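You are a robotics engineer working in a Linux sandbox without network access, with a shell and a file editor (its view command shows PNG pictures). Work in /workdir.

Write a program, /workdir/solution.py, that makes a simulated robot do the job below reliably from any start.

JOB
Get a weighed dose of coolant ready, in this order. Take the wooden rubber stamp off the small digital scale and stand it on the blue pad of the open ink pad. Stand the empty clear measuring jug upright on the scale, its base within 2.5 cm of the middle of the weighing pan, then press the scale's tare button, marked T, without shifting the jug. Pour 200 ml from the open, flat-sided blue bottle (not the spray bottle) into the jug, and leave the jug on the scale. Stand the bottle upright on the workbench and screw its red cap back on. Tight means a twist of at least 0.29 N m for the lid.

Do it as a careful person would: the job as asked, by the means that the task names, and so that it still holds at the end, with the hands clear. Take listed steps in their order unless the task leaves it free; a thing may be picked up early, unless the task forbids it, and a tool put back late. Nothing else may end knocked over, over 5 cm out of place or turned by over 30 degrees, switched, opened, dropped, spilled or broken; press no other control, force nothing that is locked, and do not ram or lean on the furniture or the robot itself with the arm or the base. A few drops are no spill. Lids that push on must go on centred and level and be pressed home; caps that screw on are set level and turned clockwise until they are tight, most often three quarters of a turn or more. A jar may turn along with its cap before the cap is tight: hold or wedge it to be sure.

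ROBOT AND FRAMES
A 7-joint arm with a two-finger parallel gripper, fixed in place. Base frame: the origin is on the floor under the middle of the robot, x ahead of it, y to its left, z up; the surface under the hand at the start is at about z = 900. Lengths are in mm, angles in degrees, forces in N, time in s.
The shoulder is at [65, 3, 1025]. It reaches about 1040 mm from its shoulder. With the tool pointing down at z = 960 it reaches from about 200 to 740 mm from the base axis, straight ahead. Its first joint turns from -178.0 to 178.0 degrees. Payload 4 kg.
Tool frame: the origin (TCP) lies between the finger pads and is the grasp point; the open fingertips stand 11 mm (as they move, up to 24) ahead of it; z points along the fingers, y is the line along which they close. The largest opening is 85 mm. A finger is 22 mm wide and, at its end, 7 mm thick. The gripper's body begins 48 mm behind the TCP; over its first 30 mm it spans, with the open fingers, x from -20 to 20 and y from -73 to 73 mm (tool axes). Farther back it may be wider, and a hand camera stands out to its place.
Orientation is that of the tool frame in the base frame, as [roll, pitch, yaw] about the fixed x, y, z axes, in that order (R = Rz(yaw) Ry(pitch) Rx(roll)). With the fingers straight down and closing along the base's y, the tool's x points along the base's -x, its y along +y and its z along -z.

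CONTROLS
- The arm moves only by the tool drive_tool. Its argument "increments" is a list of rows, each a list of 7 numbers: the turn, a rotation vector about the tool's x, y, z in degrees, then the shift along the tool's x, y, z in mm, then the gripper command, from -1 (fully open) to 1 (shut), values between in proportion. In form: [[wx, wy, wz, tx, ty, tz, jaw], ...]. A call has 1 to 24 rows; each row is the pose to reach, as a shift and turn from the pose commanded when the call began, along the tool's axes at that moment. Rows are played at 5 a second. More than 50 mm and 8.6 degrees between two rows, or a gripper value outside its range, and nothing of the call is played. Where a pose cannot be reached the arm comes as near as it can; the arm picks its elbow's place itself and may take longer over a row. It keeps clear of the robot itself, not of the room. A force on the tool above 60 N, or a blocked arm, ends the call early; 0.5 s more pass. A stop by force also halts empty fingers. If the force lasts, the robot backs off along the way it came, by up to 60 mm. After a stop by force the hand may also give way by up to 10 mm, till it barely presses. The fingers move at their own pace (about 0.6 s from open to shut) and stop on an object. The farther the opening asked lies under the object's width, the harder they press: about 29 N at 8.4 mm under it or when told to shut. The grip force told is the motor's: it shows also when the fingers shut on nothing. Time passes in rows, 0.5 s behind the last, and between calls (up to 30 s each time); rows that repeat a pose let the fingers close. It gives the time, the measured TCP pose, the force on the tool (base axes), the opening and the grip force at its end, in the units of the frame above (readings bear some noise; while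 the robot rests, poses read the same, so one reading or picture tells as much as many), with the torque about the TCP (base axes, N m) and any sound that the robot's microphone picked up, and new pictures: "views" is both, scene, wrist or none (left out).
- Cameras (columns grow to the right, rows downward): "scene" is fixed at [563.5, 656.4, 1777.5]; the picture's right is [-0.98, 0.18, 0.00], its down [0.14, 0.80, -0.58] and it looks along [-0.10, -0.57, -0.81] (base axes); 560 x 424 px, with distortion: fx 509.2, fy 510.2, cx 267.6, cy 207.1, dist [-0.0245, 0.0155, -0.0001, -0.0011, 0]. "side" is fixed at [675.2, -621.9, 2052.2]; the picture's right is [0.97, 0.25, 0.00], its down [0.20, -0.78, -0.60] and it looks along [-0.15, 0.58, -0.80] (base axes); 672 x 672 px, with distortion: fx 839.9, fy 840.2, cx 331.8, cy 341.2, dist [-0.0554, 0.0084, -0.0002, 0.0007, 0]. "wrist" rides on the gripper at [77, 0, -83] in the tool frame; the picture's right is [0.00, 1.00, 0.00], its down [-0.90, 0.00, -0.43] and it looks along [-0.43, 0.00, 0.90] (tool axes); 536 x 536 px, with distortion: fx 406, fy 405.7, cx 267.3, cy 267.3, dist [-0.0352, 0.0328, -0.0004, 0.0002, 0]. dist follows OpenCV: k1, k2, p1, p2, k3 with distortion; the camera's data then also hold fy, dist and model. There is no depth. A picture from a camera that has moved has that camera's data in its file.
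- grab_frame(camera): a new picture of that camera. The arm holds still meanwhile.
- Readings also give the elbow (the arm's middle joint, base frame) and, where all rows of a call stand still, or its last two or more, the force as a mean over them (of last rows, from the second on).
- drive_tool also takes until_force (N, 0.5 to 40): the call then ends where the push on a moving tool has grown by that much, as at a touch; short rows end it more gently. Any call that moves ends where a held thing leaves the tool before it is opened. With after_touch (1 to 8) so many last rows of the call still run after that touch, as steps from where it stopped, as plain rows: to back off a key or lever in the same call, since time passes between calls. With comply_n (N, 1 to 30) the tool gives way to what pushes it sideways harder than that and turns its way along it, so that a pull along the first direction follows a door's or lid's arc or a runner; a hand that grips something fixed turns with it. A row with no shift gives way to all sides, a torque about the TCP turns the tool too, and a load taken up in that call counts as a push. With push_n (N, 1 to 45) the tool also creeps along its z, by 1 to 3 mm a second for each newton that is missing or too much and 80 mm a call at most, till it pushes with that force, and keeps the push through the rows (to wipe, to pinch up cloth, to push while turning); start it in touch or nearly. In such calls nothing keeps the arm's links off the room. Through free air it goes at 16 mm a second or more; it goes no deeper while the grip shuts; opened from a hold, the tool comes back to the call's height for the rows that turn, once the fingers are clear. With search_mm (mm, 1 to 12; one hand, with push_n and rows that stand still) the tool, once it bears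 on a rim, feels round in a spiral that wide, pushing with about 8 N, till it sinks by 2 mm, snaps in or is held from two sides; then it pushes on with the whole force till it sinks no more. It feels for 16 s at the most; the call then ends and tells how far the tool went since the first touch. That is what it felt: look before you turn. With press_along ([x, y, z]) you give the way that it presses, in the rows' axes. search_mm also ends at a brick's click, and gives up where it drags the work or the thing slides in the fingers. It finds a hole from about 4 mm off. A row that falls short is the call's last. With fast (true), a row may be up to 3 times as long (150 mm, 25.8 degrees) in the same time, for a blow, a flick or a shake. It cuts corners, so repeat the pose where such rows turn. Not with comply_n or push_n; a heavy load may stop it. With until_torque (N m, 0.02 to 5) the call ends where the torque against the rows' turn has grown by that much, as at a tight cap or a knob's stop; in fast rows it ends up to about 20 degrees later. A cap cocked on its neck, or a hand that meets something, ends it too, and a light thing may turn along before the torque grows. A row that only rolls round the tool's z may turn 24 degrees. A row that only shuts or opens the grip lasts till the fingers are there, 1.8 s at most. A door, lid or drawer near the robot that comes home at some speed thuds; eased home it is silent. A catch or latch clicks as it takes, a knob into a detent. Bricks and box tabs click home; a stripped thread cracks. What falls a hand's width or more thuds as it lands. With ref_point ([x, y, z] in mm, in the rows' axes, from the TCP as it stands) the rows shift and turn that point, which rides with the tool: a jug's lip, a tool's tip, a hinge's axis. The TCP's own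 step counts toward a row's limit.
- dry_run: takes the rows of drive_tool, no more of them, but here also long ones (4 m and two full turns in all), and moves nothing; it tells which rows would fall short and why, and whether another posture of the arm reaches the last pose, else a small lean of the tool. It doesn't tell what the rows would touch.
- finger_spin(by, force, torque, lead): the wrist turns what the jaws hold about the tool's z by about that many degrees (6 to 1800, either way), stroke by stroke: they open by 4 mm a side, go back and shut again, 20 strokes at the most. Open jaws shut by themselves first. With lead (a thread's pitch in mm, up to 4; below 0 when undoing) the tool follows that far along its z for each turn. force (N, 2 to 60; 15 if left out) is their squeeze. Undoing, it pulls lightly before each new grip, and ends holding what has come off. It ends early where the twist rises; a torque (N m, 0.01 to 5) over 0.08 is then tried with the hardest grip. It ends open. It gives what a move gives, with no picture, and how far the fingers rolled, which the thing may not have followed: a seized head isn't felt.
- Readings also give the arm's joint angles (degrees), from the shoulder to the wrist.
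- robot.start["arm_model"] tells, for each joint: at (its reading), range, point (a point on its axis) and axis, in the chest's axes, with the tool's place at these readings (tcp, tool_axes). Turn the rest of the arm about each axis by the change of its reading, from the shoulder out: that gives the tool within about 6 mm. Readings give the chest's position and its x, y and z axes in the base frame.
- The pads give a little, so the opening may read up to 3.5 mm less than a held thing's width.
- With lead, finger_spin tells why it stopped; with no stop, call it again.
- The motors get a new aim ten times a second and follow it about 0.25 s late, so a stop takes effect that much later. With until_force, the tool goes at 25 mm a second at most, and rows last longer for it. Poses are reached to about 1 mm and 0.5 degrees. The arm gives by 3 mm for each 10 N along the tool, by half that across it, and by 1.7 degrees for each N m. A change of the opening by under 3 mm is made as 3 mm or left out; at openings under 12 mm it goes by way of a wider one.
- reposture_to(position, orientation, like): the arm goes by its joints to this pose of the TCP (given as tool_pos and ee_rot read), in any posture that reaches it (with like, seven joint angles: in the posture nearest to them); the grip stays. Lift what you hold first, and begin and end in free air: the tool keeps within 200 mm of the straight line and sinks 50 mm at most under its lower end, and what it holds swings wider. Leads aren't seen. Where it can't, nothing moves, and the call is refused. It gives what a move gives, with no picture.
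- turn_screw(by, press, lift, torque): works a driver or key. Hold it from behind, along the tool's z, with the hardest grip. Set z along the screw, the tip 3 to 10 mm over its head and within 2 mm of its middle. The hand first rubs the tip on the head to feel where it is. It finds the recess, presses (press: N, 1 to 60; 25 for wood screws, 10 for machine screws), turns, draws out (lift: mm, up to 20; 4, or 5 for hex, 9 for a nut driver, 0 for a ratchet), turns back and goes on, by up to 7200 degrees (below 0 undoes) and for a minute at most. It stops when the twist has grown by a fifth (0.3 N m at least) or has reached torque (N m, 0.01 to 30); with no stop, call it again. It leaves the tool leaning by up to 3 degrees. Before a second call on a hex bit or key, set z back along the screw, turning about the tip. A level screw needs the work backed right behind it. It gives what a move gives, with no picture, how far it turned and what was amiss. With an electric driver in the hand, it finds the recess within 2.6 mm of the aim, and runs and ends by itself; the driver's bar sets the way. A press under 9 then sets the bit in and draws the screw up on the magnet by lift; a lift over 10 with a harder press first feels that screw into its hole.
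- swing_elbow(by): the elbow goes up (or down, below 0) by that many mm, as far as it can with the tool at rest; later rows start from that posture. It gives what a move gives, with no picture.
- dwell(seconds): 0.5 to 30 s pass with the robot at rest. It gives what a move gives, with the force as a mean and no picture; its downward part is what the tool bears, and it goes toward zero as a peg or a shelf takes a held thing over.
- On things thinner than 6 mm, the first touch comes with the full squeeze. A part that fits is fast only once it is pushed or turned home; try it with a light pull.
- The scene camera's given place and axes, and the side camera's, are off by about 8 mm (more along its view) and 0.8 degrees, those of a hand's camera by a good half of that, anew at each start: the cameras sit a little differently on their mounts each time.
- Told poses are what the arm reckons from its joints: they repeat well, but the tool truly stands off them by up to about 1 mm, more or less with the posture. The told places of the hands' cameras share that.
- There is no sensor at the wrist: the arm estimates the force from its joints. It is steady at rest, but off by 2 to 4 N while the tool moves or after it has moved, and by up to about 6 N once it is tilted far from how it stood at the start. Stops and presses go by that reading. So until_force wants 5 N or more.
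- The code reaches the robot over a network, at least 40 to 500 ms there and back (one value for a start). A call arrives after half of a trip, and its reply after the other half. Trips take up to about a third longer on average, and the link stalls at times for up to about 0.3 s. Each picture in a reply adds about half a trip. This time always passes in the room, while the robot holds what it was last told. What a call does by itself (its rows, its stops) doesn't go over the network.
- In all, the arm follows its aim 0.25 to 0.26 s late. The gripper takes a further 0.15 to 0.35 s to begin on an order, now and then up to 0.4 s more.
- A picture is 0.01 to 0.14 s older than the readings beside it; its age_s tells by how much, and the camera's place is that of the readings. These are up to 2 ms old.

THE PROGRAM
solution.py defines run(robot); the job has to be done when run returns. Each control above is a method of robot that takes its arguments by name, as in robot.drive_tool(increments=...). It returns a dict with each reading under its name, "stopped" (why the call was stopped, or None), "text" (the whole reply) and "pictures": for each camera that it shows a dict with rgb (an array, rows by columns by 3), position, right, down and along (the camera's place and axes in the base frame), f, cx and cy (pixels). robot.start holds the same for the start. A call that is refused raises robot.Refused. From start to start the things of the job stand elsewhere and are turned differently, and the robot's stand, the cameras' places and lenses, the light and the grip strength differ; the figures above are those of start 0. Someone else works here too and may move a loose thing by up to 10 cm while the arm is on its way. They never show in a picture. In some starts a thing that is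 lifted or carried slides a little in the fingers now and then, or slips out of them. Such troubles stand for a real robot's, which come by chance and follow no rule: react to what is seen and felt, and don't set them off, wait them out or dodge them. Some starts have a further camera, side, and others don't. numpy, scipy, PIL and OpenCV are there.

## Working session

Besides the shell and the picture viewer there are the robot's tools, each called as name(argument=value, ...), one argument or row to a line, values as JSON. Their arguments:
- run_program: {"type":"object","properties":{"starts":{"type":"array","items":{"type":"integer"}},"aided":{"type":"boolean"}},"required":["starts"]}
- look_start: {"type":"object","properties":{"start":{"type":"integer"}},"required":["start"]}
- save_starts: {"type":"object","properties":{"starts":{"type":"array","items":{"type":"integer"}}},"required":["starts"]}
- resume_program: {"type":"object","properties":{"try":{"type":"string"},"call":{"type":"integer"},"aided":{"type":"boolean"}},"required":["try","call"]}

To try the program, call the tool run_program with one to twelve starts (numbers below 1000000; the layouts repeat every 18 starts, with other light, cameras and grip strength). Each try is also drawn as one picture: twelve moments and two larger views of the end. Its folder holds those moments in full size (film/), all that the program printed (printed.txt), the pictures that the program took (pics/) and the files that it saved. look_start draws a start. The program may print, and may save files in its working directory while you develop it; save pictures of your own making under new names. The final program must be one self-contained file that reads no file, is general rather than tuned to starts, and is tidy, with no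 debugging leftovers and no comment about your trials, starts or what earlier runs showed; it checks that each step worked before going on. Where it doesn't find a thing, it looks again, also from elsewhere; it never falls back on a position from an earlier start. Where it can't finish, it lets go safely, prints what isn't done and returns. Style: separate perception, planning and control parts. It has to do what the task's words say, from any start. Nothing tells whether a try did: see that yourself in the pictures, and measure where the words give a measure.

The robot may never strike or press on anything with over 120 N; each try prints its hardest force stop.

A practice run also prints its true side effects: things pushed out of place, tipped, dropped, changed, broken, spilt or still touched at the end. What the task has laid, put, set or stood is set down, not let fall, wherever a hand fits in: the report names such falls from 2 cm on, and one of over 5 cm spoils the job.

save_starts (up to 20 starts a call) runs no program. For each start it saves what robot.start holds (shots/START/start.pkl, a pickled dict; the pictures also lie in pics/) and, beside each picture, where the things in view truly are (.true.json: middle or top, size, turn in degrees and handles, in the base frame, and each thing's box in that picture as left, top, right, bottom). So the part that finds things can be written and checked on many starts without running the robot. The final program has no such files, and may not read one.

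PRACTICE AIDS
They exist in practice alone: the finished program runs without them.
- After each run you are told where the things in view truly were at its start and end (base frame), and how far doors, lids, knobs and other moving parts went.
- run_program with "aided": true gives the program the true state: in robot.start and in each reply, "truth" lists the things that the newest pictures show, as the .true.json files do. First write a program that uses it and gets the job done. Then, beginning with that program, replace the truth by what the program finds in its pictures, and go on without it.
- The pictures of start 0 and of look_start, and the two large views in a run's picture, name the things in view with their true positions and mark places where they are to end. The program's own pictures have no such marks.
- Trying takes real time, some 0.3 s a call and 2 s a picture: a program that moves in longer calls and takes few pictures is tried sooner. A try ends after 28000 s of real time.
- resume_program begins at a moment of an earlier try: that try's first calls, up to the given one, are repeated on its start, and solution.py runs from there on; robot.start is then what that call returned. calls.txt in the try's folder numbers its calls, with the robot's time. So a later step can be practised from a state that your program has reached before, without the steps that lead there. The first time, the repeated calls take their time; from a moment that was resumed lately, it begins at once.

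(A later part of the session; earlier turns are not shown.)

```bash
cd /workdir; cat src/00_head.py src/10_perception.py
```

```text
"""Weigh out a dose of coolant: clear the scale, tare a jug on it, pour, and cap the bottle.

Lengths are in mm, angles in degrees, forces in N and time in s. A frame is a 4 x 4 matrix.
A thing's frame has its origin in the middle of its foot and its z axis along its height.

The parts of the program:
  geometry    frames and paths
  perception  finds the things in pictures and reads the scale
  planning    the arm's kinematics, clearances, grasps, routes and the pouring poses
  control     moves the arm, meters the dose and does the steps of the job
"""
import itertools
from collections import Counter, namedtuple
from functools import partial

import cv2
import numpy as np
from numpy.linalg import inv, norm
from scipy.optimize import least_squares
from scipy.spatial.transform import Rotation

# ======================================================================================
# Geometry
# ======================================================================================

UP = np.array([0.0, 0.0, 1.0])
BENCH = 900.0

PAN_HEIGHT = 18.0                           # the scale's origin lies under the middle of its pan
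BUTTON = np.array([-104.0, -55.0, 21.0])    # top of the tare button, on the scale
DISPLAY = np.array([-103.5, 1.5, 18.5])     # middle of the display, on the scale
PAD_HEIGHT = 14.0
SUPPORTS = {"scale": ((80, 80), PAN_HEIGHT), "pad": ((55, 36), PAD_HEIGHT)}     # half sizes, height
KNOB_HEIGHT = 61.0                          # middle of the stamp's round knob
JUG_HEIGHT, JUG_RADIUS = 145.0, 60.0        # its handle points along its x
NECK_HEIGHT, NECK_RADIUS = 210.0, 17.0      # the bottle's flat sides run along its x
CAP_HEIGHT = 22.0
CAP_SEAT, CAP_HOME = 207.5, 205.0           # the cap's foot: set loosely on the neck, and screwed on
TIGHT = 0.29                                # the twist of a tight cap, in N m
OPEN = 85.0                                 # the hand's widest opening


def unit(vectors):
    return vectors / np.maximum(norm(vectors, axis=-1, keepdims=True), 1e-9)


def shift(x=0.0, y=0.0, z=0.0):
    frame = np.eye(4)
    frame[:3, 3] = x, y, z
    return frame


def turn(axis, degrees):
    i, j = {"x": (1, 2), "y": (2, 0), "z": (0, 1)}[axis]
    cos, sin = np.cos(np.radians(degrees)), np.sin(np.radians(degrees))
    frame = np.eye(4)
    frame[i, i], frame[i, j], frame[j, i], frame[j, j] = cos, -sin, sin, cos
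    return frame


def nudge(values):
    """The frame for a shift (three values) and a rotation vector (three more)."""
    frame = shift(*values[:3])
    frame[:3, :3] = cv2.Rodrigues(np.radians(np.asarray(values[3:], float)))[0]
    return frame


def standing(position, yaw):
    return shift(*position) @ turn("z", yaw)


def hand(yaw, lean=0.0):
    """Fingers down with the camera on the side of `yaw`; `lean` swings the fingers that way."""
    return turn("z", yaw) @ turn("y", -lean) @ turn("x", 180)


def apply(frames, points):
    """Points (n, 3) or one point, carried by one frame or by a stack of frames."""
    points = np.asarray(points, float)
    origin = frames[..., :3, 3] if points.ndim == 1 else frames[..., None, :3, 3]
    return points @ np.swapaxes(frames[..., :3, :3], -1, -2) + origin


def bearing(vector):
    return np.degrees(np.arctan2(vector[1], vector[0]))


def yaw_of(frame):
    return bearing(frame[:, 0])


def tilt_of(frame):
    return np.degrees(np.arccos(np.clip(frame[2, 2], -1, 1)))


def wrap(degrees, period=360.0):
    return (degrees + period / 2) % period - period / 2


def apart(a, b):
    """The distance and the angle between two frames."""
    cos = (np.trace(a[:3, :3].T @ b[:3, :3]) - 1) / 2
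    return norm(a[:3, 3] - b[:3, 3]), np.degrees(np.arccos(np.clip(cos, -1, 1)))


def blend(a, b, shares):
    """The frames that lie these shares of the straight way from a to b."""
    shares = np.asarray(shares, float)[:, None]
    twist = Rotation.from_matrix(a[:3, :3].T @ b[:3, :3]).as_rotvec()
    frames = np.tile(np.eye(4), (len(shares), 1, 1))
    frames[:, :3, :3] = a[:3, :3] @ Rotation.from_rotvec(shares * twist).as_matrix()
    frames[:, :3, 3] = a[:3, 3] + shares * (b[:3, 3] - a[:3, 3])
    return frames


def fill_path(keys, mm=25.0, degrees=7.0, eased=False):
    """The frames from key to key in steps of about this size, the first key included."""
    path = [keys[0][None]]
    for a, b in zip(keys, keys[1:]):
        distance, angle = apart(a, b)
        steps = max(distance / mm, angle / degrees)
        count = max(1, int(np.ceil(max(steps, 2 * np.sqrt(steps)) if eased else steps)))
        shares = np.arange(1, count + 1) / count
        path.append(blend(a, b, shares ** 2 * (3 - 2 * shares) if eased else shares))
    return np.concatenate(path)


def slab(length, width, corner, z, at=(0.0, 0.0), count=28):
    """Points round a level rectangle with rounded corners."""
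    angles = (np.arange(count) + 0.5) * 2 * np.pi / count
    way = np.column_stack([np.cos(angles), np.sin(angles)])
    flat = np.sign(way) * (np.array([length, width]) / 2 - corner) + corner * way + at
    return np.column_stack([flat, np.full(count, float(z))])


def ring(radius, z, at=(0.0, 0.0), count=28):
    return slab(2 * radius, 2 * radius, radius, z, at, count)


WRIST_CAMERA = shift(77, 0, -83) @ turn("y", -25.46) @ turn("z", 90)     # in the tool's frame


def fingertip_reach(opening):
    return np.interp(opening, [0, 40, 60, OPEN], [24, 22, 18, 11])


def finger_parts(opening):
    """Convex parts, in the tool's frame, that enclose the fingers with a little to spare."""
    pad, tip = opening / 2, fingertip_reach(opening)
    sections = [(13, pad - 2.5, pad + 9, tip + 2), (14, pad - 2.5, pad + 15, tip - 38),
                (21, pad - 5, pad + 27, tip - 50), (22, pad / 2 - 4, pad / 2 + 52, -66)]
    corners = [np.array([(x * half, y, z) for x in (1, -1) for y in (inner, outer)]) for half, inner, outer, z in sections]
    return [np.vstack(pair) * [1, side, 1] for pair in zip(corners, corners[1:]) for side in (1, -1)]


# ======================================================================================
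# Perception
# ======================================================================================

# The tones of a picture are its lightness, warmth and greenness, as logarithms and with the
# bench's wood at zero. A cue weighs them so that a thing stands out from what lies round it.
# LINE is the cue for edges that may show light or dark, as those of clear things do.
GREY, DARK, BLUE, BROWN, RED, LINE = (0, -8, 0), (-3, 0, 0), (0, -3, 0), (0, 6, 0), (0, 0, -6), ()

# How a thing looks. `body` lists convex parts, whose joint outline shows by `cue`, and `marks`
# lists further outlines (cue, points). The points `probes` have tones between the two `tones`.
# After a turn by `period` the thing looks the same.
Looks = namedtuple("Looks", "cue body marks probes tones period")
Fit = namedtuple("Fit", "score frame good")


def loft(*sections):
    return [np.vstack(pair) for pair in zip(sections, sections[1:])]


def ball(radius, z):
    return np.vstack([ring(radius * np.cos(angle), z + radius * np.sin(angle)) for angle in np.linspace(-1.4, 1.4, 11)])


BLUISH, REDDISH = ((-4, -4, -0.6), (0.5, -0.62, 0.12)), ((-4, 0.15, -2), (0.4, 3, -0.22))
WOODEN = ((-0.6, -0.14, -0.08), (0.5, 0.2, 0.08))
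JUG_RIM = loft(ring(58.5, JUG_HEIGHT), ring(7, 144, (-64.5, 0)))
JUG_HANDLE = [*loft(slab(40, 23, 2, 131, (77, 0)), slab(33, 21, 2, 138, (74.5, 0))),
              *loft(slab(10, 20, 3, 31, (93, 0)), slab(10, 22, 3, 124, (95, 0)))]
LOOKS = {
    "scale": Looks(GREY, loft(*(slab(218, 167, 18, z, (-16.5, 0)) for z in (10, PAN_HEIGHT))),
                   [(DARK, ring(9.25, 20, BUTTON[:2])), (LINE, slab(25, 61, 0.5, DISPLAY[2], DISPLAY[:2]))],
                   ring(62, PAN_HEIGHT), ((-1, -0.6, -0.15), (1.2, -0.14, 0.05)), 360),
    "stamp": Looks(BROWN, [*loft(slab(60, 30, 2, 4), slab(60, 30, 2, 22)), *loft(ring(10, 22), ring(8, 50)),
                           ball(16.5, KNOB_HEIGHT)],
                   [], ring(9, KNOB_HEIGHT), ((-1.8, 0.14, -0.2), (0.6, 1.2, 0.08)), 180),
    "pad": Looks(DARK, loft(*(slab(110, 144, 3, z, (0, 36)) for z in (0, 11))), [(BLUE, slab(96, 58, 1, PAD_HEIGHT))],
                 slab(80, 46, 20, PAD_HEIGHT), BLUISH, 360),
    "jug": Looks(LINE, loft(ring(50, 0), ring(58.5, JUG_HEIGHT)),
                 [(LINE, part) for part in (ring(48.3, 4), *JUG_RIM, *JUG_HANDLE)],
                 ring(35, 70), ((-0.9, -0.45, -0.1), (0.8, 0.05, 0.08)), 360),
    "bottle": Looks(BLUE, loft(slab(116, 57, 20, 6), slab(116, 57, 20, 140), slab(108, 52, 20, 157),
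                               slab(80, 47, 20, 171), slab(62, 43, 20, 187), ring(17.5, 198), ring(17, 209.5)),
                    [(LINE, ring(17, 209.5))], slab(70, 24, 12, 168), BLUISH, 180),
    "cap": Looks(RED, [np.vstack([ring(20, 0), ring(20, 19), ring(18.3, 21.5)])], [], ring(9, 20), REDDISH, 0),
    "spray": Looks(BLUE, loft(slab(80, 52, 24, 5), slab(80, 52, 24, 85), ring(14, 170)), [],
                   ring(10, 140), BLUISH, 180),
    "folder": Looks(RED, [apply(shift(z=46) @ turn("x", 90), np.vstack([ring(12, -51), ring(12, 51)]))], [],
                    ring(7, 50), REDDISH, 180),
}
OTHER_ATTITUDES = {"cap": [shift(z=CAP_HOME)]}      # how else than standing a thing may come to rest
FINGERTIP = Looks(DARK, [np.vstack([slab(width, 7, 0.5, z) for width, z in ((22, -12), (21.5, -3), (17.5, -0.4))])],
                  [], ring(1, -5), None, 0)


class View:
    """A picture, with the frame of the camera that took it."""

    def __init__(self, picture):
        self.frame = shift(*picture["position"])
        axes = np.column_stack([picture["right"], picture["down"], picture["along"]])
        self.frame[:3, :3] = Rotation.from_matrix(axes).as_matrix()
        self.told = self.frame
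        self.focus = np.array([picture["f"], picture.get("fy", picture["f"])])
        self.centre = np.array([picture["cx"], picture["cy"]])
        self.bulge = picture.get("dist", (0, 0))[:2]
        red, green, blue = cv2.split(np.log(picture["rgb"] + np.float32(6)))
        self.tones = cv2.merge([green, red - blue, green - (red + blue) / 2])
        self.clear = np.ones_like(green)        # 0 where the hand or its load is in the way

    def _swell(self, flat):
        square = np.minimum(flat[..., :1] ** 2 + flat[..., 1:] ** 2, 1)
        return 1 + square * (self.bulge[0] + square * self.bulge[1])

    def project(self, points):
        local = apply(inv(self.frame), points)
        flat = local[..., :2] / np.maximum(local[..., 2:], 10)
        return self.centre + self.focus * flat * self._swell(flat)

    def rays(self, pixels):
        """The directions, in the camera's axes, in which these pixels look."""
        flat = (pixels - self.centre) / self.focus
        return np.pad(flat / self._swell(flat / self._swell(flat)), ((0, 0), (0, 1)), constant_values=1)

    def mm_per_pixel(self, point):
        return norm(point - self.frame[:3, 3]) / self.focus[0]

    def covers(self, frame):
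        return sample(self.clear, self.project([frame[:3, 3]]))[0] > 0.5

    def shows(self, tones):
        """1 where the picture is clear and has tones between these two."""
        low, high = np.float32(tones)
        return self.clear * (cv2.inRange(cv2.blur(self.tones, (3, 3)), low, high) > 0)

    def paint(self, mask, part, value):
        cv2.fillConvexPoly(mask, cv2.convexHull(self.project(part).round().astype(np.int32)), value)

    def hide(self, part):
        self.paint(self.clear, part, 0)

    def outline(self, part):
        """Points along the outline of a convex part, and its outward normals in the picture."""
        corners = part[cv2.convexHull(np.float32(self.project(part)), returnPoints=False)[:, 0]]
        corners = np.vstack([corners, corners[:1]])
        run = np.append(0, np.cumsum(norm(np.diff(corners, axis=0), axis=1)))
        stops = np.linspace(0, run[-1], int(3.5 * np.sqrt(run[-1])), endpoint=False)
        points, ahead = (np.column_stack([np.interp(stops + lead, run, column) for column in corners.T])
                         for lead in (0, 0.5))
        return points, unit(self.project(ahead) - self.project(points))[:, ::-1] * [1, -1]

    def edges(self, looks, frame):
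        """The edges (cue, points, normals) that a thing at this frame would show."""
        parts = [apply(frame, part) for part in looks.body]
        points, normals = (np.vstack(pieces) for pieces in zip(*map(self.outline, parts)))
        if len(parts) > 1:
            cover = np.zeros_like(self.clear)
            for part in parts:
                self.paint(cover, part, 1)
            outer = sample(cover, self.project(points) + 2.5 * normals) < 0.5
            points, normals = points[outer], normals[outer]
        return [(looks.cue, points, normals)] + [(cue, *self.outline(apply(frame, mark))) for cue, mark in looks.marks]


def sample(image, pixels):
    """The values of an image at these pixels; 0 outside it."""
    grid = np.float32(pixels).reshape(len(pixels), -1, 2)
    return cv2.remap(image, grid, None, cv2.INTER_LINEAR).reshape(pixels.shape[:-1] + image.shape[2:])


def level_grid(middle, reach, step):
    """A square of level points about a point."""
    steps = np.arange(-round(reach / step), round(reach / step) + 1) * step
    return np.stack(np.meshgrid(steps, steps, [0], indexing="ij"), -1)[:, :, 0] + middle


class Matcher:
    """Fits the edges of one thing to some views."""

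    COARSE = 8.0

    def __init__(self, looks, views):
        self.looks, self.views = looks, views
        self.radius = norm(np.vstack(looks.body + [mark for _, mark in looks.marks])[:, :2], axis=1).max()
        self._fields = {}

    def _field(self, view, cue, blur):
        """At each pixel, the drop in a cue, or for LINE the doubled direction across any line."""
        if (view, cue, blur) not in self._fields:
            image = cv2.transform(view.tones, np.float32([cue or (1, 0.5, 0)]))
            image = cv2.GaussianBlur(image, (0, 0), blur if cue else 1)
            x, y = (cv2.Sobel(image, -1, *order, scale=0.125) for order in ((1, 0), (0, 1)))
            if cue:
                field = cv2.merge([x, y]) * np.float32(-2.5 * np.hypot(blur, 1.3))
            else:
                strength = cv2.GaussianBlur(x * x + y * y, (0, 0), 1.5) + 0.012 ** 2
                field = cv2.GaussianBlur(cv2.merge([x * x - y * y, 2 * x * y]) / strength[..., None], (0, 0), blur)
            self._fields[view, cue, blur] = field
        return self._fields[view, cue, blur]

    def _views_of(self, frame):
        middle = apply(frame, self.looks.probes.mean(0))
        return [view for view in self.views if np.abs(view.project(middle) - view.centre).max()
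                < view.centre[0] + self.radius / view.mm_per_pixel(middle)]

    def _evidence(self, frame, moves, step):
        """After each of some small moves of a frame: how many edge points fit, and of how many."""
        total, count = np.zeros(len(moves)), np.full(len(moves), 1.0)
< truncated lines 324-325 >
...step / view.mm_per_pixel(frame[:3, 3]))), 0, 3)
            for cue, points, normals in view.edges(self.looks, frame):
                pixels = view.project(apply(moves, points))
                x, y = normals.T
                facing = normals if cue else np.column_stack([x * x - y * y, 2 * x * y])
                answer = np.einsum("mni,ni->mn", sample(self._field(view, cue, blur), pixels), facing)
                seen = sample(view.clear, pixels)
                total += (seen * (answer / (1 + np.abs(answer)) if cue else answer)).sum(1)
                count += (0.92 * seen + 0.08).sum(1)
        return total, count

    def scores(self, frame, moves, step):
        """How well the edges fit, up to 1."""
        return np.divide(*self._evidence(frame, moves, step))

    def tone_share(self, points, unseen=0):
        """For each set of probe points, the share that has the thing's tones; `unseen` if hidden."""
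        hits, seen = 3.0 * unseen, np.full(len(points), 3.0)
        for view in self.views:
            pixels = view.project(points)
            hits, seen = hits + sample(view.shows(self.looks.tones), pixels).sum(1), seen + sample(view.clear, pixels).sum(1)
        return hits / seen

    def refine(self, frame, steps=(4, 2, 1, 0.4), plane=None):
        """The best fit near a frame, and its score. It moves in the x-y plane of `plane`."""
        for step in steps:
            pivot = shift(*frame[:3, 3]) if plane is None else plane
            turns = [0] if not self.looks.period and tilt_of(frame) < 45 else range(-2, 3)
            moves = pivot @ np.array([shift(x * step, y * step) @ turn("z", angle * step * 70 / self.radius)
                                      for x in range(-2, 3) for y in range(-2, 3) for angle in turns]) @ inv(pivot)
            scores = self.scores(frame, moves, step)
            frame = moves[scores.argmax()] @ frame
        return frame, scores.max()

    def _best_turn(self, frame, period):
        turned = [shift(*frame[:3, 3]) @ turn("z", angle) @ shift(*-frame[:3, 3]) @ frame
                  for angle in range(0, period or 1, 6)]
        total, count = np.hstack([self._evidence(candidate, np.eye(4)[None], 3) for candidate in turned])
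        total[0] += 5       # in doubt, leave it as it is
        return turned[np.argmax(total - 0.15 * count)]

    def search(self, spots, attitude):
        """The best fits, with their scores, of a thing in this attitude at any of the spots."""
        period = self.looks.period if tilt_of(attitude) < 45 else 360
        yaws = range(0, period, 15) if period and self.looks.cue else [0]
        tiles = np.unique(spots // 200, axis=0, return_inverse=True)[1].ravel()
        scores = np.zeros((len(spots), len(yaws)))
        for tile, (column, yaw) in itertools.product(set(tiles), enumerate(yaws)):
            middle = spots[tiles == tile].mean(0)
            moves = np.array([shift(*spot - middle) for spot in spots[tiles == tile]])
            scores[tiles == tile, column] = self.scores(standing(middle, yaw) @ attitude, moves, self.COARSE)
        fits = []
        while len(fits) < 6 and scores.max(initial=0) > 0:
            row, column = np.unravel_index(scores.argmax(), scores.shape)
            scores[norm(spots - spots[row], axis=1) < 20] = 0
            rough, _ = self.refine(standing(spots[row], yaws[column]) @ attitude, (6, 3, 1.5))
            fits.append(self.refine(self._best_turn(rough, period)))
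        return sorted(fits, key=lambda fit: -fit[1])


def wood_tones(views):
    """The tones of the bench: the warmer half of all that is light and neither red nor green."""
    tones = np.vstack([view.tones[::4, ::4].reshape(-1, 3) for view in views])
    tones = tones[(tones[:, 0] > 4.3) & (np.abs(tones[:, 1] - 0.2) < 0.5) & (np.abs(tones[:, 2] - 0.03) < 0.12)]
    warmth = np.uint8(250 * (tones[:, 1] + 0.3))
    return np.median(tones[warmth > cv2.threshold(warmth, 0, 1, cv2.THRESH_OTSU)[0]], 0)


def match_grain(views, reach=25):
    """Pairs of pixels, in two views each, that show the same mark in the bench's wood."""
    woods = [view.shows(WOODEN) for view in views]

    def patch(i, spot, half):
        pixels = views[i].project(level_grid(spot, half, 1))
        light = sample(views[i].tones, pixels)[..., 0]
        return cv2.GaussianBlur(light, (0, 0), 1.2) - cv2.GaussianBlur(light, (0, 0), 5)

    for i, view in enumerate(views):
        inner = cv2.erode(woods[i], np.ones((27, 27)), borderValue=0).astype(np.uint8)
        light = cv2.GaussianBlur(view.tones[..., 0], (0, 0), 1.5)
        corners = cv2.goodFeaturesToTrack(light, 60, 0.02, 14, mask=inner, blockSize=9)
        for pixel in [] if corners is None else corners:
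            spot = on_bench(view.frame, view.rays(pixel))[0]
            for j in range(len(views)):
                if j != i and sample(woods[j], views[j].project(spot + ring(18, 0))).mean() > 0.95:
                    likeness = cv2.matchTemplate(patch(j, spot, 16 + reach), patch(i, spot, 16), cv2.TM_CCOEFF_NORMED)
                    _, best, _, (y, x) = cv2.minMaxLoc(cv2.resize(likeness, None, None, 5, 5, cv2.INTER_CUBIC))
                    if best > 0.8:
                        offset = (np.array([x, y]) - 2) / 5 - reach
                        yield i, pixel, j, views[j].project([spot + np.append(offset, 0)])


def on_bench(frames, rays):
    """Where rays, given in their cameras' axes, meet the bench."""
    ways = (frames[..., :3, :3] @ rays[..., None])[..., 0]
    return frames[..., :3, 3] + ways * ((BENCH - frames[..., 2, 3]) / ways[..., 2])[..., None]


class BenchMap:
    """Where some views show the bench's top."""

    STEP = 10.0

    def __init__(self, views):
        self.grid = level_grid((300, 0, BENCH), 1000, self.STEP)
        wooden, seen = np.sum([[sample(image, view.project(self.grid)) for image in (view.shows(WOODEN), view.clear)]
                               for view in views], 0)
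        self.wood = cv2.morphologyEx(np.uint8(wooden > 0.5), cv2.MORPH_CLOSE, np.ones((4, 4)))
        _, labels, stats, _ = cv2.connectedComponentsWithStats(self.wood)
        agreed = (labels == 1 + stats[1:, cv2.CC_STAT_AREA].argmax()) & (wooden > 0.6 * seen)
        broad = cv2.morphologyEx(np.uint8(agreed), cv2.MORPH_OPEN, np.ones((6, 6)))
        self.edge = cv2.convexHull(np.float32(self.grid[broad > 0, :2]))

    def depth(self, spots):
        """How far each spot lies within the bench's edge."""
        return np.array([cv2.pointPolygonTest(self.edge, spot[:2], True) for spot in spots])

    def bare(self, spots, radius, known):
        """Which spots have only wood within the radius, but for what stood at the known points."""
        wood = self.wood | np.any([norm(self.grid - point, axis=-1) < 105 for point in known], 0)
        free = self.STEP * cv2.distanceTransform(wood, cv2.DIST_L2, 5)
        cells = np.clip(((spots - self.grid[0, 0])[:, :2] / self.STEP).round(), 0, len(self.grid) - 1).astype(int)
        return np.minimum(free[cells[:, 0], cells[:, 1]], self.depth(spots)) > radius


def ground(places, spots):
    """The spots, set onto the bench or onto the pan or pad that lies there."""
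    spots = np.array(spots, float)
    spots[:, 2] = BENCH
    for name, (half, height) in SUPPORTS.items():
        if name in places:
            spots[(np.abs(apply(inv(places[name]), spots)[:, :2]) < half).all(1), 2] = BENCH + height
    return spots


class Eyes:
    """Finds the things in the pictures of the hand's camera."""

    LEAST_SCORE = {"scale": 0.38, "stamp": 0.38, "pad": 0.38, "jug": 0.33, "bottle": 0.38, "cap": 0.38,
                   "spray": 0.3, "folder": 0.38}

    def __init__(self):
        self.wood = None
        self.mount = np.eye(4)      # the hand's camera, in the frame in which it is said to be
        self.overviews, self.bench = [], None

    def hand_view(self, picture, gap, load=()):
        """`load` holds convex parts, in the tool's frame, round a thing in the hand."""
        view = View(picture)
        view.frame = view.told @ self.mount
        view.tones -= self.wood
        for part in [*finger_parts(gap), *load]:
            view.hide(apply(view.told @ inv(WRIST_CAMERA), part))
        return view

    def take_in(self, pictures):
        """Keep these pictures as the overviews, and learn the wood's tones from them."""
        self.wood = wood_tones([View(picture) for picture in pictures])
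        self.overviews = [self.hand_view(picture, OPEN) for picture in pictures]
        self.bench = BenchMap(self.overviews)

    def calibrate(self, pictures):
        """Find how the camera really sits on the hand, from pictures taken with the hand open.

        Marks in the wood must come out at the same place from all sides, and the fingertips where
        they are.
        """
        self.take_in(pictures)
        views = self.overviews
        pairs = [(i, views[i].rays(a)[0], j, views[j].rays(b)[0]) for i, a, j, b in match_grain(views)]
        if len(pairs) < 30:
            return False
        first, first_rays, second, second_rays = map(np.array, zip(*pairs))
        blurred = View({**pictures[0], "rgb": np.mean([picture["rgb"] for picture in pictures], 0, np.float32)})

        def tamed(misses):
            return misses / (1 + (misses / 0.8) ** 2) ** 0.25

        def grain_misses(offset):
            frames = np.array([view.told for view in views]) @ nudge(offset)
            gaps = on_bench(frames[first], first_rays) - on_bench(frames[second], second_rays)
            return np.append(tamed(gaps[:, :2]), offset / [4, 4, 7, 0.3, 0.3, 0.3])

        def all_misses(offset):
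            blurred.frame = WRIST_CAMERA @ nudge(offset)
            return np.append(grain_misses(offset), np.tile(tamed(0.25 * (blurred.project(tips) - tip_pixels)), 30))

        rough = least_squares(grain_misses, np.zeros(6)).x
        blurred.frame = WRIST_CAMERA @ nudge(rough)
        tips = np.array([(0, side * (OPEN / 2 + 3.5), fingertip_reach(OPEN)) for side in (1, -1)])
        fits = [Matcher(FINGERTIP, [blurred]).refine(shift(*tip), (1, 0.5, 0.2, 0.1)) for tip in tips]
        tip_pixels = blurred.project([frame[:3, 3] for frame, _ in fits])
        self.mount = nudge(least_squares(all_misses, rough).x)
        self.take_in(pictures)
        return True

    def _accepts(self, name, matcher, frame, score):
        tones = matcher.tone_share(apply(frame, matcher.looks.probes)[None], unseen=1)[0]
        return score > self.LEAST_SCORE[name] and tones > 0.35

    def fit(self, name, views, guess):
        """The frame of a thing that stands about at the guess, or None."""
        matcher = Matcher(LOOKS[name], views)
        frame, score = matcher.refine(guess)
        return frame if self._accepts(name, matcher, frame, score) else None

    def _search(self, name, views, places, middle, reach, attitude):
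        """The best fits within reach of a point, and whether each is good enough.

        The thing must be over the bench, and not where `places` has another one.
        """
        others = {other: frame for other, frame in places.items() if other != name}
        matcher = Matcher(LOOKS[name], views)
        spots = ground(others, level_grid(middle, reach, matcher.COARSE).reshape(-1, 3))
        probes = apply(attitude, LOOKS[name].probes)
        probes = ring(norm(probes[:, :2], axis=1).mean(), probes[:, 2].mean(), count=8)
        shares = np.concatenate([matcher.tone_share(chunk[:, None] + probes) for chunk in np.array_split(spots, 3)])
        spots = spots[shares > 0.3]
        shares = shares[shares > 0.3] * (self.bench.depth(spots) > -30)
        for other in () if name in SUPPORTS else others.keys() - SUPPORTS:
            shares[norm(spots + attitude[:3, 3] - others[other][:3, 3], axis=1) < 38] = 0
        fits = matcher.search(spots[shares > 0.75 * shares.max(initial=0)], attitude)
        return [Fit(score, frame, self._accepts(name, matcher, frame, score - 0.09)) for frame, score in fits]

    def _candidates(self, name, views, places, middle=(300, 0, BENCH), reach=850):
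        attitudes = [np.eye(4)] + (OTHER_ATTITUDES.get(name, []) if name in places else [])
        fits = [fit for attitude in attitudes for fit in self._search(name, views, places, middle, reach, attitude)]
        return sorted(fits, key=lambda fit: -fit.score)

    def find(self, name, views, places, *region):
        """The frame of a thing anywhere on the bench, or within a region (middle, reach), or None."""
        return next((fit.frame for fit in self._candidates(name, views, places, *region) if fit.good), None)

    def hunches(self, name, views, places):
        """The frames, best first, at which a closer look might find a thing."""
        frames = []
        for fit in self._candidates(name, views, places):
            if all(apart(fit.frame, frame)[0] > 120 for frame in frames):
                frames.append(fit.frame)
        return frames

    def find_all(self):
        """The frames of the things that the overviews show."""
        places = {}
        for name in ("scale", "pad", "stamp", "bottle", "cap", "jug", "folder"):
            found = self.find(name, self.overviews, places)
            if found is not None:
                places[name] = found
        if "folder" in places and inv(places["folder"])[0, 3] > 0:
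            places["folder"] = places["folder"] @ turn("z", 180)
        spray = self.find("spray", self.overviews, places, places["pad"][:3, 3], 330) if "pad" in places else None
        if spray is not None and min(apart(spray, frame)[0] for frame in places.values()) > 85:
            places["spray"] = spray
        return places

    def held_cap(self, picture, gap, grip):
        """The frame of the cap in the fingers, which may have slid from this grip."""
        view = self.hand_view(picture, gap)
        guess = view.told @ inv(WRIST_CAMERA) @ inv(grip)
        frame, score = Matcher(LOOKS["cap"], [view]).refine(guess, (3, 2, 1, 0.5, 0.25), guess @ turn("x", 90))
        return frame if score > 0.3 else guess

    def has_moved(self, name, view, places):
        """Whether a view shows a thing away from its place."""
        found = self.find(name, [view], places, places[name][:3, 3], 115)
        return found is not None and apart(found, places[name])[0] > 12

    @staticmethod
    def jug_has_moved(picture, places):
        """Whether a fixed camera shows the jug away from its place on the scale."""
        view = View(picture)
        view.tones -= wood_tones([view])
        scale, score = Matcher(LOOKS["scale"], [view]).refine(places["scale"], (12, 6, 3, 1.5))
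        place = scale @ inv(places["scale"]) @ places["jug"]
        spots = level_grid(place[:3, 3], 110, Matcher.COARSE).reshape(-1, 3)
        fits = Matcher(LOOKS["jug"], [view]).search(spots, turn("z", yaw_of(place)))
        return any(min(score, jug_score) > 0.44 and apart(jug, place)[0] > 16 for jug, jug_score in fits[:1])
```

```bash
cd /workdir; cat src/15_display.py; sed -n 1,300p src/20_planning.py
```

```text
def bow(x, y, half_width, half_height, first=0, last=360):
    angles = np.radians(np.linspace(first, last, 24))
    return list(zip(x + half_width * np.cos(angles), y + half_height * np.sin(angles)))


class Display:
    """Reads the grams off the scale."""

    PIXELS_PER_MM = 3.0
    PITCH = 11.39
    SIZES = {1: 1.06, 2: 1.06, 3: 0.98}     # mm for each unit of the strokes, by the number of digits
    STROKES = {
        "0": [bow(5.7, 8.2, 3.45, 5, 0, 180) + bow(5.7, 5.9, 3.45, 5, 180, 360) + [(9.15, 8.2)]],
        "1": [[(2.4, 11.2), (6.2, 13.1), (6.2, 1)], [(2.4, 1), (9.7, 1)]],
        "2": [bow(5.7, 10.1, 3.4, 3, 170, -35) + [(2.8, 3.2), (1.9, 1.1), (9.6, 1.1)]],
        "3": [bow(5.6, 10.3, 3.3, 2.9, 165, -100), bow(5.6, 4.1, 3.6, 3.1, 100, -165)],
        "4": [[(8.05, 1), (8.05, 13.1), (7.2, 13.1), (1.4, 4), (10.3, 3.9)]],
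        "5": [[(9, 13.05), (2.7, 13.05), (2.3, 7.2)] + bow(5.7, 4.6, 3.7, 3.6, 130, -155)],
        "6": [bow(5.9, 4.6, 3.35, 3.7), bow(6, 6.9, 3.85, 6.3, 45, 215)],
        "7": [[(1.9, 12.9), (9.4, 12.9), (6.6, 8.2), (5.1, 4.6), (4.5, 1)]],
        "8": [bow(5.7, 10.4, 3.2, 2.9), bow(5.7, 4.1, 3.55, 3.3)],
        "9": [bow(5.5, 9.5, 3.35, 3.7), bow(5.4, 7.2, 3.85, 6.3, 225, 395)],
        "g": [bow(5.8, 5.5, 3.6, 4.4), [(9.8, 9.8)] + bow(6.1, 0, 3.7, 3.4, 0, -145)],
    }

    @classmethod
    def _glyph(cls, sign, blur):
        """The picture of a sign, at the size at which the display is sampled."""
        fine = 3 * cls.PIXELS_PER_MM
        lines = [np.int32(fine * (np.array(stroke) - [-0.3, 15.2]) * [1, -1]) for stroke in cls.STROKES[sign]]
        image = cv2.polylines(np.zeros((round(20 * fine), round(12 * fine)), np.uint8), lines, False, 1)
        image = cv2.dilate(image, cv2.getStructuringElement(cv2.MORPH_ELLIPSE, (round(2.8 * fine), round(2.1 * fine))))
        return cv2.GaussianBlur(np.float32(image), (0, 0), max(blur, 0.4) * fine)[1::3, 1::3]

    @classmethod
    def _likeness(cls, ink, blur):
        """How like each sign the picture is at each place, whatever the slope of the glare."""
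        glyphs = [cls._glyph(sign, blur) for sign in cls.STROKES]
        slopes = [(ramp - ramp.mean()) / norm(ramp - ramp.mean()) for ramp in np.indices(glyphs[0].shape, np.float32)]
        glyphs = [glyph - sum(slope * (slope * glyph).sum() for slope in slopes) for glyph in glyphs]
        answers = np.array([cv2.matchTemplate(ink, pattern, cv2.TM_CCOEFF_NORMED) for pattern in slopes + glyphs])
        return answers[2:] / np.sqrt(np.maximum(1 - (answers[:2] ** 2).sum(0), 0.1))

    @classmethod
    def _best_text(cls, view, scale, reach, count):
        """The likeliest number of so many digits, and the likeness of each sign of its text."""
        down, right = (np.arange(-half - reach, half + reach, cls.SIZES[count] / cls.PIXELS_PER_MM) for half in (13, 28))
        spots = DISPLAY - np.stack(np.meshgrid(down, right, [0], indexing="ij"), -1)[:, :, 0]
        light = np.exp(sample(view.tones, view.project(apply(scale, spots)))[..., 0])
        likeness = cls._likeness(light.mean() - light, 0.62 * view.mm_per_pixel(apply(scale, DISPLAY)))
        starts = [round(cls.PIXELS_PER_MM * cls.PITCH * place) for place in [*range(count), count + 0.5]]
        cells = [likeness[:, :, start:start + likeness.shape[2] - starts[-1]] for start in starts]
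        best = np.array([cell[:10].max(0) for cell in cells[:-1]] + [cells[-1][10]])
        row, column = np.unravel_index(best.sum(0).argmax(), best.shape[1:])
        return int("".join(str(cell[:10, row, column].argmax()) for cell in cells[:-1])), best[:, row, column]

    @classmethod
    def read(cls, view, scale, reach=10):
        """The grams shown within `reach` of where the display should be, or None."""
        grams, likeness = max((cls._best_text(view, scale, reach, count) for count in cls.SIZES),
                              key=lambda text: (text[1] - 0.6).sum())
        return grams if likeness.min() > 0.75 else None

# ======================================================================================
# Planning
# ======================================================================================

# The room that each thing takes up: boxes (low corner, high corner, radius of the upright
# edges) in the thing's frame. The frame of the sheet folder lies under its red grip and also
# carries what is built in with it: the press, the cabinet and the wall.
SOLIDS = {
    "scale": [((-128, -85, 0), (92, 85, 19), 15)],
    "stamp": [((-31, -16, 0), (31, 16, 25), 2), ((-17, -17, 25), (17, 17, 78), 17)],
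    "pad": [((-55, -36, 0), (55, 108, 16), 2)],
    "jug": [((-55, -55, 0), (55, 55, 70), 55), ((-61, -61, 70), (61, 61, 146), 61),
            ((-74, -15, 120), (-50, 15, 146), 10), ((50, -10, 25), (101, 10, 135), 2)],
    "bottle": [((-59, -29, 0), (59, 29, 165), 12), ((-48, -26, 165), (48, 26, 185), 15),
               ((-32, -23, 185), (32, 23, 200), 20), ((-18, -18, 200), (18, 18, 223), 18)],
    "cap": [((-20, -20, 0), (20, 20, 22), 20)],
    "spray": [((-48, -48, 0), (48, 48, 160), 48), ((-72, -72, 160), (72, 72, 245), 72)],
    "folder": [((176, -133, 0), (326, 133, 97), 2), ((140, -106, 60), (178, 106, 85), 2),
               ((-14, -87, 30), (14, 87, 58), 2), ((0, -87, 35), (148, -73, 66), 2),
               ((0, 73, 35), (148, 87, 66), 2),
               ((258, -106, 90), (312, 106, 202), 2), ((280, -68, 165), (396, 68, 195), 22),
               ((13, 260, 0), (273, 415, 45), 2), ((58, 280, 0), (263, 380, 260), 2),
               ((103, 275, 200), (148, 315, 490), 2), ((493, 50, 0), (654, 460, 330), 2),
               ((654, -1500, 0), (900, 600, 1500), 2)],
}
ROBOT_SOLIDS = [((-900, 148, 700), (-21, 216, 1800), 34),     # the stand's mast, and no way round it
                ((-45, 90, 1520), (20, 275, 1600), 10)]       # the mast's head

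HOVER = 110.0           # how far before a grasp the hand stops to look
RETREAT = 80.0
ROOM = 22.0             # clearance sought on the way
OVER_CLUTTER, OVER_THINGS, OVER_ALL = BENCH + 35, BENCH + 250, BENCH + 450      # heights for travel
CAP_GRIP = 29.0         # height of the tool's origin over the foot of the held cap
BODY_GRIP = shift(-14.5, 0, 108) @ hand(0, 82)       # so deep that the palm backs the bottle
BODY_LEAD = np.array([shift(-70, 0, 290) @ hand(0, 58), shift(-40, 0, 215) @ hand(0, 80),
                      shift(-30, 0, 114) @ hand(0, 82)])
SAFE_TILT, FIRST_TILT, LAST_TILT = 25.0, 50.0, 95.0

WIDTHS = {"stamp": 31.5, "jug": 6.0, "bottle": 34.0, "cap": 39.5}      # at knob, rim, neck and cap
BODY_WIDTH = 57.0

Plan = namedtuple("Plan", "posture opening width grip lead way")
Pour = namedtuple("Pour", "bottle plan route side last_tilt")


class Kinematics:
    """The seven-joint arm. All methods work on stacks of postures."""

    UPPER, FORE, HAND = 420.76, 314.34, 309.5
    LINKS = np.array([[0, 0, 0], [0, -5.38, 0], [0, -6.4, 210.38], [0, 6.38, 210.38],
                      [0, 6.4, 208.44], [0, 0.2, 105.9], [0, 0.15, 167.5], [0, 0, 142.0]])
    AXES = ((2, 1), (1, 1), (2, -1), (1, 1), (2, -1), (1, 1), (2, -1))      # axis and sense
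    LOW = np.array([-175, -126, -175, 2, -175, -117, -175.0])
    HIGH = np.array([175, 126, 175, 145, 175, 117, 175.0])
    ELBOW_SWINGS = np.radians(np.arange(-84, 85, 14.0))

    def __init__(self, chest):
        self.shoulder = np.asarray(chest, float) + [60, 0, 0]

    def forward(self, joints):
        """The tool's frame, a point on each joint's axis, and the axes."""
        angles = np.radians(joints)
        stack = angles.shape[:-1]
        basis = np.tile(np.eye(3), stack + (1, 1))
        point, points, axes = self.shoulder, [], []
        for joint, (axis, sense) in enumerate(self.AXES):
            point = point + basis @ self.LINKS[joint]
            points.append(point)
            axes.append(sense * basis[..., axis])
            cos, sin = np.cos(angles[..., joint, None]), sense * np.sin(angles[..., joint, None])
            i, j = (axis + 1) % 3, (axis + 2) % 3
            basis[..., i], basis[..., j] = (cos * basis[..., i] + sin * basis[..., j],
                                            cos * basis[..., j] - sin * basis[..., i])
        tool = np.tile(np.eye(4), stack + (1, 1))
        tool[..., :3, :3] = basis * [-1, -1, 1]
        tool[..., :3, 3] = point + basis @ self.LINKS[7]
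        return tool, np.stack(points, -2), np.stack(axes, -2)

    def postures(self, tools):
        """For each tool frame a choice of postures that reach it; NaN where it is too far."""
        wrist = (tools[..., :3, 3] - self.HAND * tools[..., :3, 2] - self.shoulder)[..., None, :]
        far, out = norm(wrist, axis=-1, keepdims=True), unit(wrist)
        with np.errstate(invalid="ignore"):
            bend = np.arccos((far ** 2 - self.UPPER ** 2 - self.FORE ** 2) / (2 * self.UPPER * self.FORE))
            rise = np.arccos((far ** 2 + self.UPPER ** 2 - self.FORE ** 2) / (2 * far * self.UPPER))
        above = unit(UP - out * out[..., 2:])
        swings = self.ELBOW_SWINGS[:, None]
        toward_elbow = above * np.cos(swings) + np.cross(out, above) * np.sin(swings)
        hinge = np.cross(toward_elbow, out)

        def link(angle):
            along = out * np.cos(angle) + toward_elbow * np.sin(angle)
            return np.stack([np.cross(hinge, along), hinge, along], -1)

        def zyz(m, flip):
            return (np.arctan2(flip * m[..., 1, 2], flip * m[..., 0, 2]),
                    flip * np.arccos(np.clip(m[..., 2, 2], -1, 1)),
                    np.arctan2(flip * m[..., 2, 1], -flip * m[..., 2, 0]))

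        upper = link(rise)
        rest = np.swapaxes(link(rise - bend), -1, -2) @ (tools[..., None, :3, :3] * [-1, -1, 1])
        found = []
        for shoulder_flip, wrist_flip in itertools.product((1, -1), repeat=2):
            (q1, q2, q3), (q5, q6, q7) = zyz(upper, shoulder_flip), zyz(rest, wrist_flip)
            found.append(np.stack([q1, q2, -q3, bend[..., 0] + 0 * q1, -q5, q6, -q7], -1))
        return np.degrees(np.concatenate(found, -2))

    def slack(self, joints):
        """How far a posture is from the joints' stops and from the arm's full stretch."""
        slack = np.minimum(joints - self.LOW, self.HIGH - joints).min(-1)
        return np.nan_to_num(np.minimum(slack, 0.7 * (joints[..., 3] - 14)), nan=-99.0)

    def track(self, joints, path):
        """The postures that the drive takes along a path, and whether it keeps to the path."""
        lever, trace = 300.0, []
        keeps = np.ones(len(joints), bool)
        for goal in path:
            before = joints
            for _ in range(2):
                tool, points, axes = self.forward(joints)
                twist = np.cross(tool[:, :3, :3], goal[:3, :3], axisa=1, axisb=0).sum(1) / 2
                error = np.hstack([goal[:3, 3] - tool[:, :3, 3], lever * twist])
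                effect = np.concatenate([np.cross(axes, tool[:, None, :3, 3] - points), lever * axes], 2)
                gram = np.swapaxes(effect, 1, 2) @ effect + 60 * np.eye(6)
                joints = joints + np.degrees(effect @ np.linalg.solve(gram, error[..., None]))[..., 0]
            keeps &= (norm(error, axis=1) < 12) & (np.abs(joints - before).max(1) < 18)
            trace.append(joints)
        return np.stack(trace, 1), keeps

    def bearing_to(self, point):
        return bearing(point[:3] - self.shoulder)

    @staticmethod
    def overview(heading, reach=0.0):
        """The hand high above everything, its camera looking down; farther out with more `reach`."""
        return np.array([heading, 5 + reach, 0, 31 - 0.5 * reach, 0, 112 - 0.6 * reach, 0.0])


def hand_spheres(opening):
    """Spheres (x, y, z, radius) in the tool's frame that enclose the hand."""
    pad, tip = opening / 2 + 2, fingertip_reach(opening)
    paired = [(0, pad, tip - 9, 11), (0, pad + 3, tip - 27, 14), (0, pad + 10, tip - 52, 22),
              (0, pad / 2 + 27, -68, 24), (56, 24, -156, 27)]
    single = [(0, 0, -72, 26), (-36, 0, -104, 26), (82, 0, -102, 23), (55, 0, -115, 20),
              (0, 0, -310, 60)] + [(0, 0, z, 43) for z in range(-125, -280, -36)]
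    return np.array(single + [(x, side * y, z, r) for x, y, z, r in paired for side in (1, -1)], float)


def skin(name):
    """Points all over a thing, in its frame."""
    points = []
    for low, high, corner in SOLIDS[name]:
        size, middle = np.subtract(high, low), np.add(high, low) / 2
        count = 16 if corner > 30 else 8 if corner > 5 else 4
        for z in np.linspace(low[2], high[2], 2 + int(size[2] // 60)):
            points.append(slab(size[0], size[1], corner, z, middle[:2], count))
            if size[0] - 2 * corner > 60:
                points.append([[middle[0], low[1], z], [middle[0], high[1], z]])
    return np.vstack(points)


def laden_spheres(name, grip, width):
    """Spheres in the tool's frame that enclose the hand and the thing in it."""
    return np.vstack([hand_spheres(width), np.pad(apply(inv(grip), skin(name)), ((0, 0), (0, 1)))])


def stays_clear(room, wanted):
    """Whether clearances along a path reach what is wanted, but for tight places at its ends."""
    steps = np.arange(len(room))
    near_ends = np.minimum(room[0] + 2 * steps, room[-1] + 2 * steps[::-1]) - 4
    return bool((room >= np.minimum(wanted, near_ends)).all())


def lead_in(grip):
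    """Where the hand stops to look on its way into a grip."""
    return [grip @ shift(z=-HOVER), grip @ shift(z=-45)]


def at_height(frame, z):
    return shift(z=z - frame[2, 3]) @ frame


class PourArc:
    """The frames of the bottle as it tips with its lip over the jug.

    The held bottle hides all of the hand camera's picture but the upper corners. So as it tips
    it also swings about its lip, to keep the scale's display in the corner given by `side`.
    """

    def __init__(self, scale, jug, grip, side):
        self.rim = apply(jug, (0, 0, JUG_HEIGHT)) - 8 * scale[:3, 0]
        digits = apply(scale, DISPLAY + [0, 5, 0])
        self.tilts = np.arange(FIRST_TILT, LAST_TILT + 1, 5.0)
        angles, swings = np.array([yaw_of(scale) - 110 * side, 15.0 * side]), []
        for tilt in self.tilts:
            corner = np.array([0.55 * side, np.interp(tilt, [50, 70, 95], [-0.18, -0.38, -0.52])])

            def miss(candidate):
                seen = apply(inv(self._frame(tilt, *candidate) @ grip @ WRIST_CAMERA), digits)
                return seen[:2] / seen[2] - corner

            angles = least_squares(miss, angles).x
            swings.append(angles)
        self.swings = np.array(swings)

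    def _frame(self, tilt, heading, roll):
        behind = np.interp(tilt, [25, 45], [70, 8])
        above = np.interp(tilt, [25, 45, 60, 90], [135, 114, 91, 61])
        return (standing(self.rim, heading) @ shift(-behind, 0, above) @ turn("y", tilt)
                @ shift(-NECK_RADIUS, 0, -218) @ turn("z", roll))

    def frame(self, tilt, swung_as_at=None):
        swung = max(tilt, 1.6 * FIRST_TILT - 0.6 * tilt - 3) if swung_as_at is None else swung_as_at
        return self._frame(tilt, *(np.interp(swung, self.tilts, column) for column in self.swings.T))

    def frames(self, first, last):
        return [self.frame(tilt) for tilt in np.linspace(first, last, 2 + int(abs(last - first) // 6))]


class Planner:
    """Chooses grasps and ways among the things in `places`, which the caller keeps up to date."""

    def __init__(self, kinematics, places):
        self.kinematics = kinematics
        self.places = places
        self.chance = np.random.default_rng(0)
        self.leeway = 0             # with more of it, margins shrink and choices vary

    def _whim(self, count):
        return 8 * self.leeway * self.chance.random(count)

    # ---- clearances

    def room(self, centres, radii, ignore=()):
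        """The least clearance in each set (last axis but one) of spheres."""
        least = np.full(centres.shape[:-1], 150.0)
        things = [(frame, SOLIDS[name]) for name, frame in self.places.items() if name not in ignore]
        for frame, boxes in things + [(np.eye(4), ROBOT_SOLIDS)]:
            x, y, z = np.moveaxis(apply(inv(frame), centres), -1, 0)
            for low, high, corner in boxes:
                over = np.maximum(low[2] - z, z - high[2])
                ahead = np.maximum(low[0] - x, x - high[0])
                aside = np.maximum(low[1] - y, y - high[1])
                near = np.maximum(np.maximum(ahead, aside), over) < least
                ahead, aside, over = ahead[near] + corner, aside[near] + corner, over[near]
                level = self._box_distance(ahead, aside) - corner
                least[near] = np.minimum(least[near], self._box_distance(level, over))
        return (least - radii).min(-1)

    @staticmethod
    def _box_distance(a, b):
        return np.hypot(np.maximum(a, 0), np.maximum(b, 0)) + np.minimum(np.maximum(a, b), 0)

    def sweep(self, frames, spheres, ignore=()):
        return self.room(apply(frames, spheres[:, :3]), spheres[:, 3], ignore)

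    def arm_room(self, joints, ignore=()):
        """The clearance of the arm's links from the room, and of the hand from the arm."""
        tool, points, _ = self.kinematics.forward(joints)
        shoulder, elbow, wrist = (points[..., i, None, :] for i in (1, 3, 5))
        shares = np.linspace(0, 1, 6)[:, None]
        upper, fore = shoulder + shares * (elbow - shoulder), elbow + shares * (wrist - elbow)
        links = np.concatenate([upper, fore], -2)
        trunk = np.concatenate([upper, shoulder - 70 * UP, shoulder - 140 * UP], -2)
        spheres = hand_spheres(OPEN / 2)
        gaps = norm(apply(tool, spheres[:, :3])[..., None, :, :] - trunk[..., None, :], axis=-1)
        own = (gaps - spheres[:, 3]).min((-1, -2)) - 55
        return np.minimum.reduce([self.room(links, 52.0, ignore), links[..., 2].min(-1) - 52 - BENCH, own])

    # ---- postures and free travel

    def _follow(self, postures, keys, ignore):
        """Of these postures, those that get along the keys: their traces, and their least slack."""
        trace, keeps = self.kinematics.track(postures, fill_path(keys))
        slack = self.kinematics.slack(trace).min(1)
        good = keeps & (slack > 2)
        if good.any():
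            good[good] = self.arm_room(trace[good, ::2], ignore).min(1) > 15
        return trace[good], slack[good]

    def can_follow(self, joints, keys, ignore=()):
        return len(self._follow(joints[None], keys, ignore)[0]) > 0

    def _traces(self, keys, ignore):
        """All the ways in which the arm gets along the keys, and the merit of each."""
        choice = self.kinematics.postures(keys[0])
        traces, slack = self._follow(choice[self.kinematics.slack(choice) > 2], keys, ignore)
        elbow_height = self.kinematics.forward(traces[:, 0])[1][:, 3, 2]
        merit = np.minimum(slack, 20) + 0.03 * elbow_height - 0.06 * np.abs(traces[:, 0, 2]) - 15 * (traces[:, 0, 5] < 0)
        return traces, merit + self._whim(len(traces))

    def posture_for(self, keys, joints, ignore=()):
        """The best posture in which to begin a path of the tool, or None."""
        traces, merit = self._traces(keys, ignore)
        return traces[np.argmax(merit - 0.04 * norm(traces[:, 0] - joints, axis=1)), 0] if len(traces) else None

    def _route_faults(self, stops, spheres, ignore, upright, floor):
        """By how much each of some routes fails in clearance, joint range or uprightness."""
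        shares = np.linspace(0, 1, int(np.clip(np.abs(np.diff(stops, axis=1)[..., :6]).max() / 4, 6, 30)))
        trace = np.concatenate([stops[:, [i]] + shares[:, None] * (stops[:, [i + 1]] - stops[:, [i]])
```

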